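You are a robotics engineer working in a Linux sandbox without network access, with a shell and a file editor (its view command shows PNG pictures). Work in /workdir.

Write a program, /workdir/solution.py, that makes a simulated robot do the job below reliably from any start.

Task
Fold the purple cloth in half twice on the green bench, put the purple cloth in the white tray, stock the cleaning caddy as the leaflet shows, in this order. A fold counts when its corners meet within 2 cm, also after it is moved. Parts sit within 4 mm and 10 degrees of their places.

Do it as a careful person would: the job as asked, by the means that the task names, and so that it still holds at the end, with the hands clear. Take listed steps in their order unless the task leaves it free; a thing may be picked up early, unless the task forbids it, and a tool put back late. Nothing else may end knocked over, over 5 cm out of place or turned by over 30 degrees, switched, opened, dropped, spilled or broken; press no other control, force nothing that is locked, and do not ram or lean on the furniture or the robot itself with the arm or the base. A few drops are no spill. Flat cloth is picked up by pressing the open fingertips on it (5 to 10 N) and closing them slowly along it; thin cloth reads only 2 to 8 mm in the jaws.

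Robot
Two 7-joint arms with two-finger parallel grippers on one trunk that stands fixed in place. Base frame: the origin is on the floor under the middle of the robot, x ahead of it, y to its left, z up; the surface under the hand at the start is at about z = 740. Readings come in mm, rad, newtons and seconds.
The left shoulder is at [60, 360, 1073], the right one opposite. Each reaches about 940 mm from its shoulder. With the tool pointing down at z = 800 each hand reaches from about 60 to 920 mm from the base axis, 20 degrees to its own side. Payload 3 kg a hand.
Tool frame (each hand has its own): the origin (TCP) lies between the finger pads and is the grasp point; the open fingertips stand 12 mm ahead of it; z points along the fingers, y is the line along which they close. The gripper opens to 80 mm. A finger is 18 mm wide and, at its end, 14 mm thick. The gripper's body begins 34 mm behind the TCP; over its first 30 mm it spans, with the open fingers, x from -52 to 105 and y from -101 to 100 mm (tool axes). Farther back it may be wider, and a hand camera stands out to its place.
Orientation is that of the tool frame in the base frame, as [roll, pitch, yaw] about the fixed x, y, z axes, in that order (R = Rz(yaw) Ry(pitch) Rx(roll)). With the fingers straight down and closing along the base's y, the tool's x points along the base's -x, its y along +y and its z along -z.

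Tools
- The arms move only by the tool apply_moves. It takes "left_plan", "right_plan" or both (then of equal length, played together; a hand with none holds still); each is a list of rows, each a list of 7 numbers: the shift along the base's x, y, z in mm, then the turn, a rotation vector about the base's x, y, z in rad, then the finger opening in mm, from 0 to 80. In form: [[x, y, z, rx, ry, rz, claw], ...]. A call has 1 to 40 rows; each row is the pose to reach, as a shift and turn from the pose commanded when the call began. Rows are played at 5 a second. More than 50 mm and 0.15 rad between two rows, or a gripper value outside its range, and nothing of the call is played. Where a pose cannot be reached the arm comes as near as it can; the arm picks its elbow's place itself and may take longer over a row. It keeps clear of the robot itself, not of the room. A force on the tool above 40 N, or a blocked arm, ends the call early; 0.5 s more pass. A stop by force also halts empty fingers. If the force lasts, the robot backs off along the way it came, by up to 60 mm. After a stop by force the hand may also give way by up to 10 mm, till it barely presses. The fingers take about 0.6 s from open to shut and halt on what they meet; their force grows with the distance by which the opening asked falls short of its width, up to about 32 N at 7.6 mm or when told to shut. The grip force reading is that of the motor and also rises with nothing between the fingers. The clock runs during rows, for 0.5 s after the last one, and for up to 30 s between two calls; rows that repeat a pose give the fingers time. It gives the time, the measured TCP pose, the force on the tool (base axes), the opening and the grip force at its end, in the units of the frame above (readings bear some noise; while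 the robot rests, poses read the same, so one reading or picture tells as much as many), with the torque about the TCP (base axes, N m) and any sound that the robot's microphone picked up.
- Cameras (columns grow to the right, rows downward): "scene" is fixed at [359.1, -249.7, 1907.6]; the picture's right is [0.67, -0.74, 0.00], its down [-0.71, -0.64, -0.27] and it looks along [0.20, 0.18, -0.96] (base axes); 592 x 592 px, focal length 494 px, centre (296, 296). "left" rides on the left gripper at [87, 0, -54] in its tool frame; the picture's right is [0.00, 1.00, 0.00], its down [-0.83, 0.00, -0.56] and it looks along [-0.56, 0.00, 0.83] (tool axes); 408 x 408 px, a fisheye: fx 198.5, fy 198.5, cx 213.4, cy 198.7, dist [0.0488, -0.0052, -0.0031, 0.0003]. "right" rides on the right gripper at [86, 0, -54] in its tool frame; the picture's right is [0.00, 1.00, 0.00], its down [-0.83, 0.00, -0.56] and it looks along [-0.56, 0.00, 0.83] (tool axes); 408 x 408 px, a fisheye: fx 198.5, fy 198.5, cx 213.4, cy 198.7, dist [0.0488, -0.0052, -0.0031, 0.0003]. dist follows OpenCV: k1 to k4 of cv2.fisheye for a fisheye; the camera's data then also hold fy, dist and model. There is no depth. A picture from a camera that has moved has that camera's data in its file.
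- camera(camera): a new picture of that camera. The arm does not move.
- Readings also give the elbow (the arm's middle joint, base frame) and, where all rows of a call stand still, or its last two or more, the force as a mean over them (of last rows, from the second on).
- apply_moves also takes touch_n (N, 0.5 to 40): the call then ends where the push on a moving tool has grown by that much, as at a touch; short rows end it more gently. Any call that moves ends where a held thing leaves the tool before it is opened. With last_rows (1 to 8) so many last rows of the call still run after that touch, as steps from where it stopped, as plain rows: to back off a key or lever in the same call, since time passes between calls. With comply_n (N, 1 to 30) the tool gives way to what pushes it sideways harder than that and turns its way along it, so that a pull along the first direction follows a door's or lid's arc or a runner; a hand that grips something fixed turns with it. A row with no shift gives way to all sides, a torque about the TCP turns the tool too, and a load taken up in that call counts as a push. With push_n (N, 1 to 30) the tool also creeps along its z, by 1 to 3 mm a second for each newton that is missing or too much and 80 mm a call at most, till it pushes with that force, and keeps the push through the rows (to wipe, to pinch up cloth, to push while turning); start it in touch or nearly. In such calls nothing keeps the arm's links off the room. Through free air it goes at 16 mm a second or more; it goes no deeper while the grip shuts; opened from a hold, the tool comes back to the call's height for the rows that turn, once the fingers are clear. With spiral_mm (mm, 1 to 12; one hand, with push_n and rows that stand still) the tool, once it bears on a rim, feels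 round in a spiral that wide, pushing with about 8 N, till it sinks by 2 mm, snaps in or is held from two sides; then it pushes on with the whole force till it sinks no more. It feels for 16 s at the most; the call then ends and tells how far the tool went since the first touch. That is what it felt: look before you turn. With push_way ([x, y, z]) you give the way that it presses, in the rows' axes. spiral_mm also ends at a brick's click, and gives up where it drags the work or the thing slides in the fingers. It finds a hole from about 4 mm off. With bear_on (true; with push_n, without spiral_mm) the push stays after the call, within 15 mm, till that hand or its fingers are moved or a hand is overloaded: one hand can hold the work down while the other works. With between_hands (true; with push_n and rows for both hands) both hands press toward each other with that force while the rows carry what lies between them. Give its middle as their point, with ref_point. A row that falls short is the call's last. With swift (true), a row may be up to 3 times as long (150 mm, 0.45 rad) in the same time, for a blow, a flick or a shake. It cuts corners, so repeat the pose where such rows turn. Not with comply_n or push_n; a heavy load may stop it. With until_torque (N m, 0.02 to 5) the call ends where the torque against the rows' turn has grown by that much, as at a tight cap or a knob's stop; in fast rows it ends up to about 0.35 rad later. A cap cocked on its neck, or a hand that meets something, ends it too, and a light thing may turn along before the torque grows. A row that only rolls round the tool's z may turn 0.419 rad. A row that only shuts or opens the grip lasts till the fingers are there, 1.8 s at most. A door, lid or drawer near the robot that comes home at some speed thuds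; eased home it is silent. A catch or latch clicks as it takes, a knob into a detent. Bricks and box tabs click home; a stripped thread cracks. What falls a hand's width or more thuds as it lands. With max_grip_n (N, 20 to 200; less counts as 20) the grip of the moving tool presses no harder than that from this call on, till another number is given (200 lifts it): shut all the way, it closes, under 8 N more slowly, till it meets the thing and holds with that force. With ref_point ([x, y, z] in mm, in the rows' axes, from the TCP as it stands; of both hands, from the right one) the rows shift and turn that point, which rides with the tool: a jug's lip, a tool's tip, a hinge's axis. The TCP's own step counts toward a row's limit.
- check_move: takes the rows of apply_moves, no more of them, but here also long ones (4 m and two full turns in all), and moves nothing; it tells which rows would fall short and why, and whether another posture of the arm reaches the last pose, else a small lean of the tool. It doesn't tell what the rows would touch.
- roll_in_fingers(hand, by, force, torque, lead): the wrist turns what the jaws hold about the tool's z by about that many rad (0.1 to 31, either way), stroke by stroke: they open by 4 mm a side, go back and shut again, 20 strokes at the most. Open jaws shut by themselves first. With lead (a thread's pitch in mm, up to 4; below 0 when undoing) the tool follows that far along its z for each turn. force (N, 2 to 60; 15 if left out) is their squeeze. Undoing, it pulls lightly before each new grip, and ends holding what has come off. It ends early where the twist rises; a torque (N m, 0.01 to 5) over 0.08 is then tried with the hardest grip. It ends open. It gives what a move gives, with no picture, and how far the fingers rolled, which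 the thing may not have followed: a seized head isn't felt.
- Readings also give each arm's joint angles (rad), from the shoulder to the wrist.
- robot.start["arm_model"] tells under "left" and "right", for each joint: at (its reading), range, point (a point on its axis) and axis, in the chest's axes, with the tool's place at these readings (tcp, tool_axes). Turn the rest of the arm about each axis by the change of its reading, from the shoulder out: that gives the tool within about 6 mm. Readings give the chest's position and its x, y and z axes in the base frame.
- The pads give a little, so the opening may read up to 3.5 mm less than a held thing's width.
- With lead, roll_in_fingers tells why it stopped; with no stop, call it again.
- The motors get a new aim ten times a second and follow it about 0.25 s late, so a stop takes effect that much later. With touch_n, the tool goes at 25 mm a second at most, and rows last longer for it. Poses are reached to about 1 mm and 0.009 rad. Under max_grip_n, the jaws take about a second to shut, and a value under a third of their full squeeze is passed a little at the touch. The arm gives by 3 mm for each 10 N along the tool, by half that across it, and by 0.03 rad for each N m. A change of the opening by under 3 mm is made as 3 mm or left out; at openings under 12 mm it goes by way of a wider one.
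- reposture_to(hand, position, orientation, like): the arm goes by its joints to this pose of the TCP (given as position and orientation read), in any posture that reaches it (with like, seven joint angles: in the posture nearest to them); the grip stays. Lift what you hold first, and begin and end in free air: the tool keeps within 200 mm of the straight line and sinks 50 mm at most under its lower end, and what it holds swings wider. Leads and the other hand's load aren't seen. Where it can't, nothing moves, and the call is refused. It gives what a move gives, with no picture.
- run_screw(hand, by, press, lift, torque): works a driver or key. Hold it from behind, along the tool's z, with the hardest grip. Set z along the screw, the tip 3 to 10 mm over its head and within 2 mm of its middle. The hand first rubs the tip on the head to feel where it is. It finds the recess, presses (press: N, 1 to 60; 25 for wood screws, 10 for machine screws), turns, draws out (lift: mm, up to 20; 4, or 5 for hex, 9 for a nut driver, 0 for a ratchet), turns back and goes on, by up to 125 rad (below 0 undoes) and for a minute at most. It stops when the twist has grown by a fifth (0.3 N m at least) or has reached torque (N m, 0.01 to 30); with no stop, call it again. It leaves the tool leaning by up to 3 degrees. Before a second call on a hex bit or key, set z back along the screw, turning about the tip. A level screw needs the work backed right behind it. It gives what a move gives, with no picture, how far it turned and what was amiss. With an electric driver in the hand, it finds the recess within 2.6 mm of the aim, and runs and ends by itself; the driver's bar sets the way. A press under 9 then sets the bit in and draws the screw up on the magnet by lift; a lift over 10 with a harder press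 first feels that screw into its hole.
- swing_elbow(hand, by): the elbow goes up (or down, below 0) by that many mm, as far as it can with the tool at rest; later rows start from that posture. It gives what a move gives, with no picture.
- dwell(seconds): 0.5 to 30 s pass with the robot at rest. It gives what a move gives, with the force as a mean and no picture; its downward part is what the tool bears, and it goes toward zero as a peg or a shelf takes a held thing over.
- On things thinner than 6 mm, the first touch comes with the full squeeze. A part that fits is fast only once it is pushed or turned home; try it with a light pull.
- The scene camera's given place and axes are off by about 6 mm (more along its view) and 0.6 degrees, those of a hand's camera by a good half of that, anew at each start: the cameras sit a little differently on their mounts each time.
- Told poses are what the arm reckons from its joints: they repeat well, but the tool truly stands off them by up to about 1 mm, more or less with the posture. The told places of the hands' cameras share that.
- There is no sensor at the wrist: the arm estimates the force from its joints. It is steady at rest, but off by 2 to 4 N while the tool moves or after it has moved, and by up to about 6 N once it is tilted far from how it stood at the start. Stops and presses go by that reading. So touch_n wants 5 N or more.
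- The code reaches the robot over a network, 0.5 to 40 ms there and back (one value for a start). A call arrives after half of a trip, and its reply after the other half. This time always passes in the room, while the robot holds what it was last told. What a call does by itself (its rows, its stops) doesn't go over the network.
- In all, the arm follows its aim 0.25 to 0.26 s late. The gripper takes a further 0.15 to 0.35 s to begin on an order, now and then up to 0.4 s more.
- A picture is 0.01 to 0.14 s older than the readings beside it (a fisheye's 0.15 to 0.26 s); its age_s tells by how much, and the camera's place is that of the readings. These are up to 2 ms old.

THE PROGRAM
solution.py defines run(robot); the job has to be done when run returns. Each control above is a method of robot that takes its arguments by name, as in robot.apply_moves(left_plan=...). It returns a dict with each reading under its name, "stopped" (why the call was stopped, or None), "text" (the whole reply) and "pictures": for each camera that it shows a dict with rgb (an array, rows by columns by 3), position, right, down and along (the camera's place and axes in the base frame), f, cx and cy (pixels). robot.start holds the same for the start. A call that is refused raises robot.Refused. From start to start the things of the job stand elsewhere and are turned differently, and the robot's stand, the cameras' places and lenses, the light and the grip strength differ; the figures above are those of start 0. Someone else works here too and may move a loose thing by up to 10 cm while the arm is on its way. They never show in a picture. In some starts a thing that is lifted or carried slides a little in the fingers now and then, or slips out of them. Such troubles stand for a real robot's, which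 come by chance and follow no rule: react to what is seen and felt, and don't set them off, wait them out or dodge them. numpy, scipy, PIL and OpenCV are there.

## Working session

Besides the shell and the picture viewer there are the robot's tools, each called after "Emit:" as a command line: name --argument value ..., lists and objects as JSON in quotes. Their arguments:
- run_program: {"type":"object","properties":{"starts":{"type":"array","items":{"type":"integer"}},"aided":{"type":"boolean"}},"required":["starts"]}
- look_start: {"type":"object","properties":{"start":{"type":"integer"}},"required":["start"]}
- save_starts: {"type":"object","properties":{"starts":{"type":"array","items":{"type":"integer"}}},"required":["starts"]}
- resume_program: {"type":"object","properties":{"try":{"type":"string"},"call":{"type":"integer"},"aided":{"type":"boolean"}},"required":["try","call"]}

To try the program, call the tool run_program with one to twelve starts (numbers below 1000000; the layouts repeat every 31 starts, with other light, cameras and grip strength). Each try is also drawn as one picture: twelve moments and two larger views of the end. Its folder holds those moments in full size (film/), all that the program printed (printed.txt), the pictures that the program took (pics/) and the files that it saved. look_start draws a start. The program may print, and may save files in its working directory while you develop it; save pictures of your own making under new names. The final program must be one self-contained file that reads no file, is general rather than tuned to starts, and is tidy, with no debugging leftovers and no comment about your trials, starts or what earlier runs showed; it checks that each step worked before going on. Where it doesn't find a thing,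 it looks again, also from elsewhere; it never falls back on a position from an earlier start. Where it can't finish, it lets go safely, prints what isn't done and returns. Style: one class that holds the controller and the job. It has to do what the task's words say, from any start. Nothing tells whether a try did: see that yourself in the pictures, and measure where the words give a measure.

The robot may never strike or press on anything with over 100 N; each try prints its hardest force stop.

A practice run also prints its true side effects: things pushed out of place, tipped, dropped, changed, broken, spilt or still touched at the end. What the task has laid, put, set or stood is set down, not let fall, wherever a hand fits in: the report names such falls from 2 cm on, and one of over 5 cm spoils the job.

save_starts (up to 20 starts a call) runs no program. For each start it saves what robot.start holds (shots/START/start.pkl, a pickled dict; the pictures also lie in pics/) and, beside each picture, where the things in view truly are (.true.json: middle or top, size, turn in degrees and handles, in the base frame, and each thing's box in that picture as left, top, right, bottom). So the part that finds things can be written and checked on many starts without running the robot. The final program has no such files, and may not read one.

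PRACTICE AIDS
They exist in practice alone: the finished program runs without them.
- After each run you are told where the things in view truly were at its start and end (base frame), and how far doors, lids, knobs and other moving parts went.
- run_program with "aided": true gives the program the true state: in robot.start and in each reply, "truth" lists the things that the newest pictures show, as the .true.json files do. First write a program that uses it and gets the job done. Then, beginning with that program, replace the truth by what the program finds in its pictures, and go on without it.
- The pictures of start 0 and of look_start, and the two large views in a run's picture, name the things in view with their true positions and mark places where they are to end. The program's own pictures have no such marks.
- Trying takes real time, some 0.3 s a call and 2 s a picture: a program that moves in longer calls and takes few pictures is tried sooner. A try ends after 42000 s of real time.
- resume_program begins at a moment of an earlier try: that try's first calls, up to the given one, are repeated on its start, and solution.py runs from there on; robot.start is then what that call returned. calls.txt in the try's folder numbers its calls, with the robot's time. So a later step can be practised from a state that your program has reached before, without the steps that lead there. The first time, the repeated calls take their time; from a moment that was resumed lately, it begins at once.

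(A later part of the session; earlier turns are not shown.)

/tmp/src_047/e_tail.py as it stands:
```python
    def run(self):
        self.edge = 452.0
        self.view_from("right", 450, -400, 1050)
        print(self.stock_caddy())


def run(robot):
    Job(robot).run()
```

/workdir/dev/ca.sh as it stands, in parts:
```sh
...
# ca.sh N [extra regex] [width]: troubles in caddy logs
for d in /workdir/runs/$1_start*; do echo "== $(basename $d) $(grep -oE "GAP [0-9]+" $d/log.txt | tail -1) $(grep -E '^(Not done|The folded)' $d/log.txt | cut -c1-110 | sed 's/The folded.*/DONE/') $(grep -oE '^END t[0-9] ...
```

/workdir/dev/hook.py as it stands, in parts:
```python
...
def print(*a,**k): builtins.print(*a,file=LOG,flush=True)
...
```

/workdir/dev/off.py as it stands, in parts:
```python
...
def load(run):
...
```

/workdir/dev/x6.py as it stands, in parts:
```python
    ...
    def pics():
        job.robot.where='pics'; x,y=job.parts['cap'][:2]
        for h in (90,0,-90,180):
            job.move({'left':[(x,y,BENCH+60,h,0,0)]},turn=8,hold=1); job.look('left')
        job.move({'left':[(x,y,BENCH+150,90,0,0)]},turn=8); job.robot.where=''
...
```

```bash
cd /workdir; f(){ awk -v a="$2" '$0~a{f=1} f' runs/071_start$1/log.txt | grep -vE "^END" | sed -E 's/caddy err [^|]*//; s/ +/ /g; s/stopped in row [0-9]+ \(left hand\): //; s/ 0\. 0\. 0\. *\]/]/; s/carry z [^|]*//; s/err \[[^]]*\]//; s/ t[0-9]+ / /; s/plan_//; s/; the comm.*//' | grep -E "$5" | cut -c1-${4:-175} | head -$3; }; f 29 '^DROP' 6 170 "take \[|Look|TOUCH|reach"; echo; f 6 '^DROP' 5 170 "take \[|Look|TOUCH|reach"; echo; f 11 '^DROP blower' 7 170 "take \[|Look|TOUCH|reach"
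```

```text
Looking again, as dropped.
#153 transfer mister take [639.6 328.5 745.4 37. 0. -22. ] put [642.8 -8.8 745.4 -50. 0. -22. ] | true ([662, 299, 757], 37.0, 90)
Looking again, as the mister isn't where it was.
#176 transfer mister take [639.2 328.6 745.4 36.8 0. -22. ] put [642.8 -8.9 745.4 -50. 0. -22. ] | true ([662, 299, 757], 37.0, 90)
Looking again, as the mister isn't where it was.
#199 transfer mister take [639.3 328.8 745.4 37. 0. -22. ] put [642.8 -8.6 745.4 -50. 0. -22. ] | true ([662, 299, 757], 37.0, 90)

Looking again, as dropped.
#157 transfer mister take [618.5 386. 744.4 85.1 0. 0. ] put [571. 125. 744.4 25. 0. 0. ] | true ([660, 384, 757], 85.0, 90)
Looking again, as the mister isn't where it was.
#180 transfer mister take [618.4 385.9 744.4 84.9 0. 0. ] put [571. 125.2 744.4 25. 0. 0. ] | true ([660, 384, 757], 85.0, 90)
Looking again, as the mister isn't where it was.

Looking again, as dropped.
#580 transfer blower take [698.6 248.9 743.9 19. 0. 0. ] put [711.2 369.3 743.9 25. 0. 0. ] | true ([714, 206, 765], 20.0, 78)
Looking again, as the fingers missed the blower.
#610 transfer blower take [699.6 249.8 743.9 21. 0. 0. ] put [711.2 369.2 743.9 25. 0. 0. ] | true ([716, 206, 764], 20.0, 78)
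Looking again, as the fingers missed the blower.
#639 transfer blower take [698.9 248.5 743.9 21.1 0. 0. ] put [711.2 369.4 743.9 25. 0. 0. ] | true ([716, 206, 764], 21.0, 78)
Looking again, as the fingers missed the blower.
```

```bash
cd /workdir && cat > dev/t32.py <<'E'
import pickle,sys,numpy as np
for run in sys.argv[1:]:
    P=pickle.load(open(f'/workdir/runs/{run}/pics.pkl','rb')); last={}
    for p in P:
        for n in ('clear press plate','clamp rest','cleaning caddy'):
            if n in p['fresh']:
                c=np.array(p['truth'][n]['centre'])
                if n in last and np.linalg.norm(c-last[n][1])>4: print(run,n,'calls',last[n][0],p['call'],last[n][1],c,p['where'])
                last[n]=(p['call'],c)
E
python dev/t32.py 071_start11 071_start30 071_start3
```

```text
071_start11 clear press plate calls 465 476 [707. 598. 770.] [704. 502. 766.] survey
071_start30 clear press plate calls 578 588 [707. 648. 770.] [706. 549. 765.] survey
071_start3 clear press plate calls 460 471 [707. 648. 770.] [701. 627. 770.] survey
071_start3 clamp rest calls 460 471 [652. 648. 746.] [647. 619. 746.] survey
071_start3 clear press plate calls 485 496 [701. 627. 770.] [700. 650. 770.] survey
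071_start3 clamp rest calls 485 496 [647. 619. 746.] [645. 652. 746.] survey
071_start3 clear press plate calls 510 521 [700. 650. 770.] [659. 568. 770.] survey
071_start3 clamp rest calls 510 521 [645. 652. 746.] [614. 587. 746.] survey
071_start3 clear press plate calls 535 545 [659. 568. 770.] [691. 668. 770.] survey
071_start3 clamp rest calls 535 545 [614. 587. 746.] [641. 681. 746.] survey
071_start3 clear press plate calls 559 569 [691. 668. 770.] [746. 646. 770.] survey
071_start3 clamp rest calls 559 569 [641. 681. 746.] [696. 651. 746.] survey
071_start3 clear press plate calls 583 594 [746. 646. 770.] [676. 578. 770.] survey
071_start3 clamp rest calls 583 594 [696. 651. 746.] [630. 600. 746.] survey
071_start3 cleaning caddy calls 608 619 [547. 338. 757.] [592. 340. 757.] survey
071_start3 clear press plate calls 762 773 [676. 578. 770.] [644. 534. 770.] survey
071_start3 clamp rest calls 762 773 [630. 600. 746.] [600. 541. 746.] survey
```

```bash
cd /workdir; wc -l src/*.py; cat src/a_head.py
```

```text
  291 src/a_head.py
  164 src/b_core.py
  203 src/c_cloth.py
  488 src/d_caddy.py
   15 src/e_tail.py
 1161 total
"""Fold the purple cloth twice, lay it in the white tray, then stock the cleaning caddy.

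Lengths are in mm and angles in degrees. A hand's "key" is (x, y, z, heading, pitch, lean):
the place of its fingertips, the direction of the line along which they close, how far the
fingers point along that line, and how far they point toward their camera's side.
A thing's "pose" is (x, y, z, heading, tilt, spin): its own z axis is tilted toward the
heading, and the thing is spun about that axis.
"""

from itertools import product

import cv2
import numpy as np
from scipy.ndimage import map_coordinates
from scipy.spatial import cKDTree
from scipy.spatial.transform import Rotation

BENCH = 740.0
HANDS = ("left", "right")
SIDE = {"left": 1, "right": -1}
UP = np.array([0.0, 0.0, 1.0])
RISE = np.array([0.0, 0.0, 1.0, 0.0, 0.0, 0.0])
FINGERTIP = 12.0
ARM_GIVE = 0.3  # mm for each newton along the tool
SHOULDER = {hand: np.array([60.0, 360.0 * SIDE[hand], 1073.0]) for hand in HANDS}
BENCH_GREEN = np.array([72.0, 108.0, 80.0], np.float32)

# The cloth's side; how far its hem juts over the bench's edge to be gripped, and how far from its corners.
CLOTH, OVERHANG, INSET = 356.0, 20.0, 22.0

# Joint angles near which an arm looks down, and near which it can pitch its fingers to a hem.
UPRIGHT = {"left": (0.0, 0.1, 0.0, 2.0, 0.0, 1.0, 0.0), "right": (0.4, 0.1, 0.0, 2.2, 0.0, 1.0, 0.4)}
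AT_HEM = {"left": (-0.6, 0.95, 1.4, 2.2, -1.15, 0.9, -0.2), "right": (0.6, 0.1, 0.0, 2.5, -0.4, 0.8, -0.7)}

# Hue, half its range and least saturation, in a picture balanced on the bench's green.
HUES = {"green": (133, 27, 0.17), "teal": (180, 16, 0.3), "blue": (220, 17, 0.42),
        "red": (2, 12, 0.5), "orange": (26, 10, 0.55), "yellow": (46, 11, 0.52)}


def lathe(*profile, y=0.0):
    """Points round a convex turned body, from its (height, radius) pairs."""
    heights, radii = np.array(profile, float).T
    levels = np.union1d(heights, np.arange(heights[0], heights[-1], 5))
    turn = np.linspace(0, 2 * np.pi, 32, endpoint=False)
    return np.array([[r * np.cos(a), y + r * np.sin(a), z]
                     for z, r in zip(levels, np.interp(levels, heights, radii)) for a in turn])


def block(xs, ys, zs, pitch=6):
    """Points all through a box."""
    spans = [np.linspace(a, b, int(np.ceil(abs(b - a) / pitch)) + 1) for a, b in (xs, ys, zs)]
    return np.stack(np.meshgrid(*spans), -1).reshape(-1, 3)


def bands(radius, *heights):
    """Points on the side of a turned body that faces along x."""
    return np.array([[radius * np.cos(a), radius * np.sin(a), z] for z in heights for a in (-0.8, 0, 0.8)])


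def part(shape, spots, crown, grip, socket, rests, turned=True):
    """A part of the caddy, with its origin moved from its foot up to where it is gripped.

    shape: its convex pieces. spots: points that show its colours, the most telling first.
    crown: such points that show when it is stocked. socket: its place along the caddy and
    its foot's height there. rests: its tilts and spins on a level top.
    """
    shape = [piece - UP * grip for piece in shape]
    *spots, crown = [(colour, points - UP * grip) for colour, points in (*spots, crown)]
    return dict(shape=shape, points=np.vstack(shape), spots=spots, crown=crown, grip=grip,
                socket=socket, rests=[(0, 0), *rests], turned=turned)


def square(half, z):
    """Points along the sides of a level square, without its corners."""
    return np.array([(*point, z) for a in np.linspace(-0.8, 0.8, 7) * half for b in (-half, half)
                     for point in ((a, b), (b, a))])


TRAY = dict(shape=[np.vstack([square(125, 30), square(121, 0)])], turned=False,
            spots=[("white", square(112, 28)), ("green", square(140, 28))])

CADDY_FLOOR = 8.0
CADDY_SHAPE = [block((-34, 34), (-114, 114), (0, 6)), lathe((6, 22), (34, 22.5), y=86.3),
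               lathe((6, 18), (34, 18), y=33.2), lathe((6, 13), (34, 13), y=-12.5),
               lathe((6, 16), (34, 16), y=-52.3), block((-31, 31), (-105, -83.8), (6, 32))]
CADDY = dict(
    shape=CADDY_SHAPE, points=np.vstack(CADDY_SHAPE), turned=False,
    spots=[("dark", block((-27, -27), (-90, 90), (6, 6), 20)), ("green", block((-44, -44), (-105, 105), (0, 0), 30)),
           *[(colour, block((-30, -18), (end * near, end * far), (6, 6), 6)) for end in (-1, 1)
             for colour, near, far in (("dark", 100, 112), ("green", 117, 129))]])

# The parts in the order of the leaflet.
PARTS = {
    "mister": part(
        [lathe((0, 16.4), (73, 16.4), (78, 15.2), (82, 12.5)), lathe((82, 12.3), (88, 12.3)),
         lathe((88, 10), (96, 10)), lathe((96, 6), (109, 6))],
        [("teal", bands(16, 8, 20)), ("white", bands(16, 40, 56)), ("teal", bands(15, 71, 76))],
        ("teal", bands(15, 71, 76)), grip=77, socket=(86.3, CADDY_FLOOR), rests=[(90, 0)]),
    "cap": part(
        [lathe((0, 13), (26, 13))],
        [("white", np.vstack([bands(8, 9, 17), lathe((21, 6))[::8]])), ("coloured", bands(22, 0)),
         *[("coloured", block((0, 0), (y, y), (8, 18), 10)) for y in (-21, 21)]],
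        ("white", lathe((26, 11.5))), grip=27, socket=(86.3, CADDY_FLOOR + 88), rests=[(90, 0), (180, 0)]),
    "blower": part(
        [lathe((0, 12.9), (26, 12.9)), lathe((82, 4.6), (117, 2.2)),
         lathe((24, 12), (35, 19.6), (44, 22.4), (52, 22.9), (62, 21), (72, 16.2), (81, 9.3))],
        [("red", np.vstack([bands(20, 42, 52, 62), bands(-9, 72), block((0, 0), (-19, 19), (48, 58), 40)])),
         ("red", bands(9, 5, 14))],
        ("red", bands(20, 52, 62)), grip=97, socket=(33.2, CADDY_FLOOR), rests=[(79, 0), (108, 0)]),
    "brush": part(
        [lathe((0, 7.7), (62, 7.7)), lathe((62, 6.6), (76, 6.6)),
         lathe((76, 7.2), (93, 9.8), (100, 8.7), (104, 5))],
        [("yellow", bands(6.5, 6, 20, 36, 52)), ("dark", bands(6, 86, 97))],
        ("yellow", bands(6.5, 54, 59)), grip=72, socket=(-12.5, CADDY_FLOOR), rests=[(89, 0)]),
    "swab tube": part(
        [lathe((0, 10.7), (70, 10.7)), lathe((70, 11.4), (81, 11.4), (82, 10.4))],
        [("blue", bands(10, 5, 14, 23)), ("white", bands(10, 38, 52, 76))],
        ("white", lathe((82, 8))), grip=66, socket=(-52.3, CADDY_FLOOR), rests=[(90, 0)]),
    "squeegee": part(
        [block((-6, 6), (-26, 26), (0, 52)), block((-2, 2), (-24, 24), (52, 62))],
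        [("orange", block((-4, 4), (-22, 22), (4, 40), 15)), ("rather dark", block((0, 0), (-18, 18), (59, 59)))],
        ("orange", block((0, 0), (-20, 20), (42, 42))), grip=46, socket=(-94.4, CADDY_FLOOR),
        rests=[(90, 0), (90, 90)], turned=False),
}

# The gripper in its tool frame: body, camera, stalk, plug, wrist and forearm; then a finger.
GRIPPER = np.vstack([block((-22, 22), (-101, 101), (-35, -43), 8), block((-22, 22), (-101, 101), (-55, -105), 15),
                     block((76, 113), (-17, 17), (-47, -85), 9), block((25, 80), (-6, 6), (-68, -100), 9),
                     block((-53, -27), (-19, 19), (-44, -86), 9), block((-46, 46), (-46, 46), (-105, -190), 19),
                     block((-90, 90), (-90, 90), (-200, -300), 30)])
FINGER = np.vstack([block((-10, 10), (0, 14), (12, -8), 5), block((-11, 11), (8, 27), (-14, -35), 7)])


def axes(heading):
    """The level unit vectors along a heading and to its left."""
    c, s = np.cos(np.radians(heading)), np.sin(np.radians(heading))
    return np.array([c, s, 0.0]), np.array([-s, c, 0.0])


def heading_of(vector):
    return np.degrees(np.arctan2(vector[1], vector[0]))


def tool_pose(hand, key):
    """The TCP and the tool's axes for a key."""
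    side = SIDE[hand]
    turn = Rotation.from_euler("ZYX", [key[3], -key[4], side * key[5]], degrees=True).as_matrix()
    frame = turn @ np.array([[0, side, 0], [side, 0, 0], [0, 0, -1.0]])
    return np.array(key[:3], float) - FINGERTIP * frame[:, 2], frame


def frames(poses):
    return Rotation.from_euler("ZYZ", np.asarray(poses, float)[..., 3:], degrees=True).as_matrix()


def placed(points, poses):
    """The points of a thing at a pose, or at each of many."""
    return points @ frames(poses).swapaxes(-1, -2) + np.asarray(poses, float)[..., None, :3]


def resting(thing, x, y, heading, tilt=0, spin=0):
    """The pose of a thing that rests on the bench."""
    pose = np.array([x, y, 0, heading, tilt, spin], float)
    return pose + RISE * (BENCH - placed(thing["points"], pose)[:, 2].min())


def project(view, points):
    """Where points show in a hand camera's fisheye picture."""
    rays = np.asarray(points, float) - view["position"]
    x, y, z = rays @ view["right"], rays @ view["down"], rays @ view["along"]
    radius = np.hypot(x, y) + 1e-9
    angle = np.minimum(np.arctan2(radius, z), 1.6)
    scale = angle * np.polyval([*view["dist"][::-1], 1], angle * angle) / radius
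    return np.stack([view["cx"] + view["f"] * scale * x, view["cy"] + view["fy"] * scale * y], -1)


def sample(image, pixels):
    """An image's values at any pixels, 0 outside it."""
    if image.ndim == 3:
        return np.stack([sample(image[..., k], pixels) for k in range(3)], -1)
    return map_coordinates(image, pixels.reshape(-1, 2).T[::-1], order=1).reshape(pixels.shape[:-1])


def colour_maps(rgb):
    """The picture balanced on the bench's green, and how well each pixel fits each colour."""
    def ramp(value, middle, width):
        return np.clip((value - middle) / width + 0.5, 0, 1)

    image = cv2.GaussianBlur(rgb.astype(np.float32), (0, 0), 0.6)
    hue, saturation, value = cv2.split(cv2.cvtColor(image, cv2.COLOR_RGB2HSV))
    bench = (hue > 100) & (hue < 175) & (saturation > 0.22) & (value > 25)
    if bench.sum() > 500:
        image = image * BENCH_GREEN / np.median(image[bench], axis=0)
    hue, saturation, value = cv2.split(cv2.cvtColor(image, cv2.COLOR_RGB2HSV))
    maps = {name: ramp(half, np.abs((hue - middle + 180) % 360 - 180), 6) * ramp(saturation, least, 0.1)
            * ramp(value, 18, 10) for name, (middle, half, least) in HUES.items()}
    red, green, blue = cv2.split(image)
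    maps["purple"] = ramp(np.minimum(blue - green, 2 * (red - green)) / (red + green + blue + 30), 0.045, 0.05)
    maps["white"] = ramp(0.19, saturation, 0.08) * ramp(value, 70, 20)
    maps["coloured"] = 1 - maps["white"]
    maps["dark"] = ramp(0.2, saturation * value / (value + 15), 0.08) * ramp(90, value, 20) * ramp(value, 6, 4)
    maps["rather dark"] = 0.4 + 0.6 * maps["dark"]
    return dict(maps, image=image)


def plan_view(views, colour, xs, ys, z=BENCH):
    """How much of a colour each view shows on a level grid: rows by x, columns by y."""
    grid = np.stack(np.meshgrid(xs, ys, [z], indexing="ij"), -1)[:, :, 0]
    return np.array([sample(view[colour], project(view, grid)) for view in views])


def search(score, centre, spans, count=300, rounds=8):
    """The best-scoring values, and their score, in a box round a centre that narrows in each round."""
    centre, spans = np.array(centre, float), np.array(spans, float)
    scatter = np.random.default_rng(0).uniform(-1, 1, (rounds, count, len(spans)))
    scatter[:, 0] = 0
    for offsets in scatter:
        trials = centre + offsets * spans
        values = score(trials)
        centre, spans = trials[np.argmax(values)], spans * 0.58
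    return centre, values.max()


def outline_of(view, points):
    return cv2.convexHull(project(view, points).astype(np.float32), returnPoints=False)[:, 0]


def silhouette(view, shape, pose):
    """Points of a shape on its outline in a picture, and the outline's outward normals."""
    rings = []
    for piece in shape:
        hull = piece[outline_of(view, placed(piece, pose))]
        points = np.array([a + (b - a) * (k + 0.5) / n for a, b in zip(hull, np.roll(hull, -1, 0))
                           for n in [max(1, int(np.linalg.norm(b - a) / 3))] for k in range(n)])
        rings.append((points, project(view, placed(points, pose)).astype(np.float32)))
    kept = []
    for points, pixels in rings:
        tangents = np.roll(pixels, -1, 0) - np.roll(pixels, 1, 0)
        normals = tangents[:, ::-1] * [1, -1] / (np.linalg.norm(tangents, axis=1)[:, None] + 1e-9)
        kept += [(point, normal) for point, normal, pixel in zip(points, normals, pixels + normals)
                 if all(cv2.pointPolygonTest(other, tuple(pixel), False) < 0
                        for _, other in rings if other is not pixels)]
    return [np.array(column) for column in zip(*kept)]


def colour_fit(views, thing, poses):
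    """For each pose, how well the views show the thing's colours there, from 0 to 1."""
    poses, total = np.array(poses, float, ndmin=2), 0
    for view in views:
        if thing["turned"]:
            poses[:, 5] = 0
            poses[:, 5] = heading_of(np.einsum("nij,ni->jn", frames(poses), view["position"] - poses[:, :3]))
        total = total + np.prod([sample(view[colour], project(view, placed(spots, poses))).mean(1)
                                 for colour, spots in thing["spots"]], axis=0)
    return total / len(views)


def edge_fit(views, thing, pose, spans):
    """The pose near a guess at which the thing's outline lies best on the views' edges, and how well."""
    outlines = [silhouette(view, thing["shape"], pose) for view in views]

    def score(poses):
        total = 0
        for view, (points, normals) in zip(views, outlines):
            pixels = project(view, placed(points, poses))
            step = sample(view["image"], pixels + normals) - sample(view["image"], pixels - normals)
            contrast = np.linalg.norm(step, axis=-1)
            total = total + (contrast / (contrast + 30)).mean(1)
        return total / len(views)

    return search(score, pose, spans)


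def hem_fit(views, hem):
    """The end of a cloth that lies flat, near a guess: x and y of its middle, heading into the cloth, width."""
    outline = np.array([(0, a, 1, 0) for a in np.linspace(-0.48, 0.48, 16)]
                       + [(b, a, 0, -2 * a) for a in (-0.5, 0.5) for b in np.linspace(4, 60, 8)])
    margins = np.array([1, 2.5, 5, 9, 15])[:, None, None, None]

    def score(hems):
        along, across = [np.array(vectors)[:, None] for vectors in zip(*map(axes, hems[:, 2]))]
        middles = np.column_stack([hems[:, :2], np.full(len(hems), BENCH + 1)])[:, None]
        points = middles + outline[:, :1] * along + outline[:, 1:2] * hems[:, 3, None, None] * across
        inward = margins * (outline[:, 2:3] * along + outline[:, 3:] * across)
        nearness = np.array([np.linalg.norm(points - view["position"], axis=-1) ** -4 for view in views])
        return sum(sign * (weight * sample(view["purple"], project(view, points + sign * inward))).mean((0, 2))
                   for view, weight in zip(views, nearness / nearness.mean(0)) for sign in (1, -1))

    return search(score, hem, (25, 25, 7, 14), 200, 10)
```

```bash
cd /workdir; cat src/b_core.py; cat src/e_tail.py; cat dev/build.sh
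```

```text
class Job:
    """The controller of both arms, and the job that they do."""

    def __init__(self, robot):
        self.robot = robot
        self.reading = robot.start
        self.key = {hand: np.array([*self.fingertips(hand), 90.0 * SIDE[hand], 0, 0]) for hand in HANDS}
        self.gap = {hand: 80.0 for hand in HANDS}
        self.mount, self.aim = {}, dict.fromkeys(HANDS, np.eye(3))
        self.edge = self.leaflet = self.tray = self.caddy = self.clutter = None
        self.parts, self.stocked, self.clicked = {}, set(), False

    # Motion

    def measured(self, hand):
        turn = Rotation.from_euler("xyz", self.reading[f"{hand}_orientation"]).as_matrix()
        return np.array(self.reading[f"{hand}_position"], float), turn

    def fingertips(self, hand):
        position, frame = self.measured(hand)
        return position + FINGERTIP * frame[:, 2]

    def jaws(self, hand):
        return self.reading[f"{hand}_finger_gap"]

    def row(self, hand, key):
        (position, frame), (now, facing) = tool_pose(hand, key), self.measured(hand)
        turn = Rotation.from_matrix(frame @ facing.T).as_rotvec()
        return [float(value) for value in (*(position - now), *turn, self.gap[hand])]

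    @staticmethod
    def steps(paths, stride, turn):
        """Keys in even steps along paths of equal length, indexed by step and path."""
        keys = np.array(paths, float).swapaxes(0, 1)
        steps = []
        for a, b in zip(keys, keys[1:]):
            count = max(np.linalg.norm((b - a)[:, :3], axis=1).max() / stride,
                        np.abs(b - a)[:, 3:].sum(1).max() / turn)
            steps += list(np.linspace(a, b, int(np.ceil(count - 0.01)) + 1)[1:])
        return np.array(steps or keys[-1:])

    def move(self, paths, stride=35.0, turn=6.5, hold=0, may_stop=False, **options):
        """Play the hands' paths of keys together. Tells whether they ran to their end."""
        steps = self.steps([[self.key[hand], *path] for hand, path in paths.items()], stride, turn)
        steps = np.concatenate([steps] + [steps[-1:]] * hold)
        for first in range(0, len(steps), 40):
            batch = dict(zip(paths, steps[first:first + 40].swapaxes(0, 1)))
            plans = {f"{hand}_plan": [self.row(hand, key) for key in keys] for hand, keys in batch.items()}
            self.reading = self.robot.apply_moves(**plans, **options)
            text = self.reading["text"]
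            self.clicked |= "snap" in text
            trouble = self.reading["stopped"] or ("out of reach" in text and "a pose was out of reach")
            for hand, keys in batch.items():
                misses = [np.linalg.norm(np.multiply(self.row(hand, key)[:6], [1, 1, 1, 100, 100, 100]))
                          for key in keys]
                self.key[hand] = np.array([*self.fingertips(hand), *keys[np.argmin(misses) if trouble else -1, 3:]])
            if trouble and not may_stop:
                raise RuntimeError(f"a move ended early: {trouble}")
            if trouble:
                return False
        return True

    def shift(self, hands, shift, **options):
        return self.move({hand: [self.key[hand] + [*shift, 0, 0, 0]] for hand in hands}, **options)

    @staticmethod
    def ends(bar, span):
        """The hands' keys at the ends of a level bar: x, y, z, heading, both pitches and both leans."""
        return {hand: (*(bar[:3] + SIDE[hand] * span / 2 * axes(bar[3])[1]), bar[3], bar[4 + i], bar[6 + i])
                for i, hand in enumerate(HANDS)}

    def sweep(self, bars, span, **options):
        """Move both hands as one, from bar to bar."""
        keys = [self.ends(bar, span) for bar in (bars[0], *self.steps([bars], options.get("stride", 20), 8)[:, 0])]
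        return self.move({hand: [pair[hand] for pair in keys] for hand in HANDS}, **options)

    def rise(self, hands, height, **options):
        """Bring the fingertips straight up, unless they are that high above the bench already."""
        if min(self.key[hand][2] for hand in hands) < BENCH + height - 2:
            self.move({hand: [self.key[hand] + RISE * max(0, BENCH + height - self.key[hand][2])]
                       for hand in hands}, **{"stride": 20, **options})

    def settle(self, hand, key):
        """Go to a key and take out what the arm misses it by."""
        for _ in range(2):
            if np.abs(key - self.key[hand]).max() > 0.4:
                self.move({hand: [key]}, stride=15, hold=1)

    def set_jaws(self, hands, gap, **options):
        for hand in hands:
            self.gap[hand] = float(np.clip(gap, 0, 80))
        self.shift(hands, (0, 0, 0), hold=2, may_stop=True, **options)

    def let_go(self):
        """Lower what the hands still hold till it rests, open them and lift them clear."""
        holding = [hand for hand in HANDS if self.gap[hand] == 0 and self.jaws(hand) > 0.8]
        if holding:
            drop = min(self.key[hand][2] for hand in holding) - BENCH - 20
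            self.shift(holding, -UP * max(drop, 0), stride=10, touch_n=6, may_stop=True)
            self.set_jaws(holding, max(map(self.jaws, holding)) + 25)
        self.rise(HANDS, 150, may_stop=True)

    def in_reach(self, hand, path):
        rows = [self.row(hand, key) for key in self.steps([[self.key[hand], *path]], 150, 45)[:, 0]]
        try:
            return "every row is in reach" in self.robot.check_move(**{f"{hand}_plan": rows})["text"]
        except self.robot.Refused:
            return False

    def reposture(self, hand, key, like):
        position, frame = tool_pose(hand, key)
        orientation = Rotation.from_matrix(frame).as_euler("xyz")
        self.reading = self.robot.reposture_to(hand=hand, position=position.tolist(),
                                               orientation=orientation.tolist(), like=list(like))
        self.key[hand] = np.array([*self.fingertips(hand), *key[3:]])
        if self.reading["stopped"]:
            raise RuntimeError(f"a change of posture ended early: {self.reading['stopped']}")

    # Cameras

    def look(self, hand):
        """A new picture from a hand's camera, with its place corrected and its colour maps."""
        picture = self.robot.camera(camera=hand)["pictures"][hand]
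        view = {name: np.array(picture[name], float)
                for name in ("position", "right", "down", "along", "f", "fy", "cx", "cy", "dist")}
        view.update(colour_maps(picture["rgb"]))
        if hand not in self.mount:
            self.mount[hand] = self.mount_error(hand, view)
        tcp, frame = self.measured(hand)
        turn = frame @ self.aim[hand] @ frame.T
        view.update({name: turn @ view[name] for name in ("right", "down", "along")})
        return dict(view, position=tcp + turn @ (view["position"] + frame @ self.mount[hand] - tcp))

    def mount_error(self, hand, view):
        """How far a camera sits off its told place, from the edges of the open finger pads."""
        lines = [((49.2, -3), (49.2, 8), (1, 0)), ((40.5, 9.9), (47.5, 9.9), (0, 1)),
                 ((47, -7), (41, -12.5), (0.68, -0.73))]
        points = np.array([[9, side * y, z] for side in (1, -1) for a, b, _ in lines
                           for y, z in np.linspace(a, b, 7)])
        normals = np.array([[0, side * y, z] for side in (1, -1) for *_, (y, z) in lines for _ in range(7)])
        frame = self.measured(hand)[1]
        tcp = view["position"] - frame @ [86.5, 0, -53.7]

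        def score(errors, grey, width):
            outer, inner = [sample(grey, project(view, tcp + (points + s * normals - errors[:, None]) @ frame.T))
                            for s in (width, -width)]
            return (outer - inner).mean(1)

        grey = view["image"].mean(2)
        rough, _ = search(lambda errors: score(errors, np.log(grey + 15), 2.0), (0, 0, 0), (13, 9, 13), 7000, 1)
        return search(lambda errors: score(errors, grey, 0.7), rough, (2.5, 2.5, 2.5))[0]

    def view_from(self, hand, x, y, z, rise=150):
        """Look ahead and down from above the things on the bench."""
        reach = np.array([x, y]) - SHOULDER[hand][:2]
        x, y = SHOULDER[hand][:2] + reach * min(1, 760 / np.linalg.norm(reach))
        self.rise([hand], rise)
        key = np.array([x, y, z, 90 * SIDE[hand], 0, 0])
        if not self.move({hand: [key]}, stride=45, turn=8, hold=1, may_stop=True):
            self.rise([hand], 270, may_stop=True)
            self.reposture(hand, key + RISE * (BENCH + 270 - z), UPRIGHT[hand])
            self.move({hand: [key]}, hold=1)
        return self.look(hand)

    def run(self):
        steps = {"folding the cloth and putting it in the tray": self.put_cloth_away,
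                 "stocking the caddy": self.stock_caddy}
        for number, step in enumerate(steps.values()):
            try:
                step()
            except (RuntimeError, self.robot.Refused) as trouble:
                self.let_go()
                print(f"Not done: {' and '.join(list(steps)[number:])}, as {trouble}.")
                return
        print("The folded cloth lies in the tray and the caddy is stocked.")


def run(robot):
    Job(robot).run()
#!/bin/bash
# build.sh [dev "main code" [extra.py]]
cd /workdir; cat src/[a-e]_*.py > dev/job.py
if [ "$1" = dev ]; then (cat dev/job.py; cat dev/hook.py; [ -n "$3" ] && cat $3; echo "def MAIN(job):"; echo "    ${2:-job.run()}") > solution.py; else cp dev/job.py solution.py; fi
python -c "import ast;ast.parse(open('solution.py').read())"
```

```bash
cd /workdir; cat src/c_cloth.py
```

```text
    # Finding the cloth and the tray

    def find_edge(self, view):
        """The x of the bench's front edge, where its green begins."""
        xs, ys = np.arange(300, 600, 0.5), view["position"][1] + np.arange(-350, 350, 5)
        green = plan_view([view], "green", xs, ys)[0]
        return xs[np.argmax((green[8:] - green[:-8]).sum(1)) + 4]

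    def find_tray(self, views):
        poses = [(x, y, BENCH, heading, 0, 0) for x in np.arange(self.edge + 110, self.edge + 480, 12)
                 for y in range(-700, 100, 12) for heading in range(-45, 45, 9)]
        rough = poses[np.argmax(colour_fit(views, TRAY, poses))]
        pose, fit = search(lambda trials: colour_fit(views, TRAY, trials), rough, (12, 12, 0, 8, 0, 0))
        for span in (10, 3):
            pose = edge_fit(views, TRAY, pose, (span, span, 0, span / 2, 0, 0))[0]
        return pose if fit > 0.35 else None

    def find_cloth(self, view):
        """The cloth's near hem and its length from there, or None if it doesn't lie as a rectangle."""
        xs, ys = np.arange(self.edge - 60, self.edge + 600, 2), np.arange(-750, 450, 2)
        purple = cv2.morphologyEx((plan_view([view], "purple", xs, ys)[0] > 0.5).astype(np.uint8),
                                  cv2.MORPH_OPEN, np.ones((9, 9)))
        patch = max(cv2.findContours(purple, cv2.RETR_EXTERNAL, cv2.CHAIN_APPROX_SIMPLE)[0],
                    key=cv2.contourArea, default=None)
        if patch is None or cv2.contourArea(patch) < 0.85 * np.prod(cv2.minAreaRect(patch)[1]):
            return None
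        corners = cv2.boxPoints(cv2.minAreaRect(patch))[:, ::-1] * 2 + [xs[0], ys[0]]
        middles = (corners + np.roll(corners, 1, 0)) / 2
        near = int(np.argmin(middles[:, 0]))
        heading, width = heading_of(middles[near - 2] - middles[near]), np.linalg.norm(corners[near] - corners[near - 1])
        hem = hem_fit([view], (*middles[near], heading, width))[0]
        far = hem_fit([view], (*middles[near - 2], heading + 180, width))[0]
        return hem, np.linalg.norm(far[:2] - hem[:2])

    def see_cloth(self, y):
        """Find the bench's edge, the tray and the cloth, from more places as long as one is missing."""
        self.set_jaws(HANDS, 80)
        self.rise(HANDS, 150)
        self.move({"left": [(480, 330, 1000, 90, 0, 0)]}, stride=45, turn=8)
        for x, side, z in ((600, 0, 1040), (700, -120, 1080), (560, 120, 1080)):
            view = self.view_from("right", x, max(y + side, -330), z)
            self.edge = self.edge or self.find_edge(view)
            self.tray, cloth = self.find_tray([view]), self.find_cloth(view)
            if self.tray is not None and cloth:
                return cloth
        raise RuntimeError("the tray can't be found" if cloth else "the cloth doesn't lie flat")

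    # Folding the cloth

    def slide(self, hem, goal, height=8):
        """Press the right fingertips on the cloth and bring its hem to a place and heading."""
        start, end = [np.array([*(np.append(place[:2], BENCH + height) + 60 * axes(place[2])[0]), place[2] - 90, 0, 0])
                      for place in (hem, goal)]
        self.move({"right": [start + RISE * 40]})
        self.move({"right": [start]}, stride=16)
        self.move({"right": [start]}, hold=9, push_n=6)
        end[2] = self.key["right"][2]
        self.move({"right": [end]}, stride=7, turn=1.5, hold=1, push_n=6)
        self.shift(["right"], UP * 30, stride=10)

    def bring_to_edge(self, hem):
        """Slide the cloth till its hem juts over the bench's edge. As it droops there, it is squared up before."""
        y = hem[1] + (hem[3] / 2 * axes(hem[2])[0])[1]
        for _ in range(5):
            view = self.view_from("right", hem[0] + 90, hem[1], BENCH + 70 + hem[3] / 4, rise=0)
            hem, fit = hem_fit([view], hem)
            if fit < 0.4:
                raise RuntimeError("the cloth isn't where it was")
            self.edge = self.find_edge(view)
            ready = abs(hem[2]) < 3 and 3 + abs(np.radians(hem[2])) * hem[3] / 2 < hem[0] - self.edge < 60
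            goal = np.array([self.edge + (-OVERHANG if ready else 18), y, 0, hem[3]])
            self.slide(hem, goal)
            if ready:
                return goal
            hem = goal
        raise RuntimeError("the cloth doesn't slide to the bench's edge")

    def hem_path(self, y, leans):
        """Bars that bring the open fingers round the jutting hem, clear of the bench."""
        return [(self.edge + x, y, BENCH + z, 0, pitch, pitch, *np.multiply(leans, 1 + (pitch < 60) / 3))
                for x, z, pitch in ((20, 160, 0), (-9, 90, 30), (-21, 50, 60), (-21, 5, 60), (-4, 2, 60))]

    def grip_hem(self, hem, leans):
        """Take the jutting hem by its faces, near both corners, and lift the cloth till it hangs free."""
        span = hem[3] - 2 * INSET
        over = self.hem_path(hem[1], leans)[0]
        for (hand, key), lean in reversed(list(zip(self.ends(over, span).items(), leans))):
            self.reposture(hand, key, AT_HEM[hand] if lean else UPRIGHT[hand])
        seen, fit = hem_fit([self.look(hand) for hand in HANDS], hem)
        if fit < 0.5 or np.abs(seen - hem)[:2].max() > 15:
            raise RuntimeError("the cloth isn't where it was")
        path = self.hem_path(seen[1], leans)
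        self.gap = dict.fromkeys(HANDS, 58.0)
        self.sweep(path, span, hold=1)
        self.set_jaws(HANDS, 0)
        if min(map(self.jaws, HANDS)) < 0.8:
            self.set_jaws(HANDS, 58)
            self.sweep(path[::-1], span)
            raise RuntimeError("the fingers missed the cloth")
        depth = np.mean([self.key[hand][0] for hand in HANDS]) - hem[0]
        lift = [(self.edge + x, seen[1], BENCH + z, 0, pitch, pitch, *leans)
                for x, z, pitch in ((-4, 60, 52), (3, 170, 30), (33, 310, 5), (53, 366, 0))]
        self.sweep([path[-1], *lift], span)
        return np.array(lift[-1]), span, depth

    def find_tail(self, guess):
        """Where the end of the held cloth lies on the bench, and whether it lies flat there."""
        if min(map(self.jaws, HANDS)) < 0.8:
            raise RuntimeError("the cloth left the fingers")
        seen, fit = hem_fit([self.look(hand) for hand in HANDS], guess)
        return (seen if fit > 0.55 else guess), fit > 1.25 and abs(seen[3] - guess[3]) < 7

    def fold(self, hem):
        """Lift the cloth by its hem, draw its other end out on the bench and bring the hem over onto that.

        The open cloth is turned in the air, so that an end of its folded strip will face the robot.
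        That strip is too stiff to be lowered on its end, and is drawn up over the bench's edge.
        Steps are (distance from the tail, height, both pitches, both leans).
        """
        if hem[3] > 0.75 * CLOTH:
            clear = placed(TRAY["shape"][0], self.tray)[:, 1].max() + CLOTH / 2 + 15
            goal, turn, leans = np.array([self.edge + CLOTH / 2 - 9, max(clear, -30), -90, hem[3]]), 180, (0, 15)
            draw = [(along, z, pitch, 0, *leans) for along, z, pitch in
                    ((-20, 364, -30), (-20, 334, -30), (45, 314, -30), (110, 273, -33), (195, 205, -40),
                     (246, 170, -40), (185, 150, -40))]
            over, height = [(115, 105, -30, 0, *leans), (60, 52, -20, -5, *leans)], 10
        else:
            goal, turn, leans = np.array([self.edge + 18, hem[1], 0, hem[3]]), 0, (-18, 15)
            draw = [(along, z, 0, 0, *np.subtract(leans, spread)) for along, z, spread in
                    ((-72, 375, 0), (-72, 300, 0), (-7, 300, 0), (53, 270, 0), (133, 200, 3), (271, 140, 4),
                     (170, 143, 2))]
            over, height = [(115, 105, 3, 3, *leans), (60, 52, 18, 18, *leans)], 14

        def bars(tail, steps):
            return [(*(np.append(tail[:2], BENCH + z) + along * axes(tail[2])[0]), tail[2] + turn, *angles)
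                    for along, z, *angles in steps]

        last, span, depth = self.grip_hem(hem, leans)
        for tries_left in (2, 1, 0):
            self.sweep([last, *bars(goal, draw)], span, stride=15, hold=2)
            tail, _ = self.find_tail(goal)
            self.sweep(bars(goal, draw[-1:]) + bars(tail, over), span, stride=12, hold=1)
            last = bars(tail, over)[-1]
            tail, flat = self.find_tail([*tail[:3], hem[3]])
            if flat or not tries_left:
                break
            self.sweep([last, *bars(goal, [over[0], (90, 250, *draw[0][2:]), (30, 370, *draw[0][2:])])], span)
            last = bars(goal, [(30, 370, *draw[0][2:])])[0]
        down = [(depth + gap, height + gap, *over[-1][2:]) for gap in (6, 0)]
        self.sweep([last, *bars(tail, down)], span, stride=10)
        self.gap = dict.fromkeys(HANDS, 30.0)
        self.shift(HANDS, UP * 5, hold=3)
        self.shift(HANDS, UP * 70, stride=15)
        return tail

    def carry(self, hem):
        """Take the folded cloth by its hem and draw it over the tray's floor till it lies there."""
        offset = hem[3] / 2 - 65
        path = [self.ends(bar, 0)["right"] for bar in self.hem_path(hem[1] + offset, (0, 15))]
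        self.reposture("right", path[0], AT_HEM["right"])
        self.gap["right"] = 64
        self.move({"right": path}, stride=20, hold=1)
        self.set_jaws(["right"], 0)
        if self.jaws("right") < 3:
            self.set_jaws(["right"], 64)
            self.move({"right": path[::-1]}, stride=20)
            raise RuntimeError("the fingers missed the cloth")
        y = path[0][1]
        self.move({"right": [(self.edge + x, y, BENCH + z, 0, pitch, lean)
                             for x, z, pitch, lean in ((1, 60, 55, 15), (31, 160, 30, 20), (71, 250, 20, 15))]}, stride=15)
        along, across = axes(self.tray[3])
        path = [(*(self.tray[:3] + a * along + (offset - b) * across + z * UP), self.tray[3], 20, 15)
                for a, b, z in ((145, 40, 250), (145, 40, 182), (90, 32, 177), (20, 22, 120), (-40, 14, 60),
                                (-62, 9, 35), (-72, 8, 17))]
        self.move({"right": path[:2]}, stride=25)
        self.move({"right": path[2:]}, stride=10)
        self.gap["right"] = 20
        self.shift(["right"], UP * 3, hold=3)
        self.shift(["right"], UP * 100, stride=15)

    def put_cloth_away(self):
        """Fold the cloth twice and lay it in the tray, each step by how the cloth is seen to lie."""
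        y = -150
        for _ in range(7):
            hem, length = self.see_cloth(y)
            middle = np.append(hem[:2], BENCH) + length / 2 * axes(hem[2])[0]
            y, off_tray = middle[1], np.abs(np.dot(axes(self.tray[3]), self.tray[:3] - middle)).max()
            if off_tray < 35:
                return
            if off_tray > 125 and any(CLOTH / 2 + 12 < side < CLOTH - 25 for side in (hem[3], length)):
                raise RuntimeError("the cloth's corners don't meet")
            try:
                if off_tray < 125:
                    self.slide(hem, hem + [*(self.tray[:2] - middle[:2]), 0, 0], height=25)
                elif length > 0.75 * CLOTH:
                    self.fold(self.bring_to_edge(hem))
                else:
                    self.carry(self.bring_to_edge(hem))
            except RuntimeError as trouble:
                print(f"Looking again, as {trouble}.")
                self.let_go()
        raise RuntimeError("the cloth doesn't come to lie in the tray")
```

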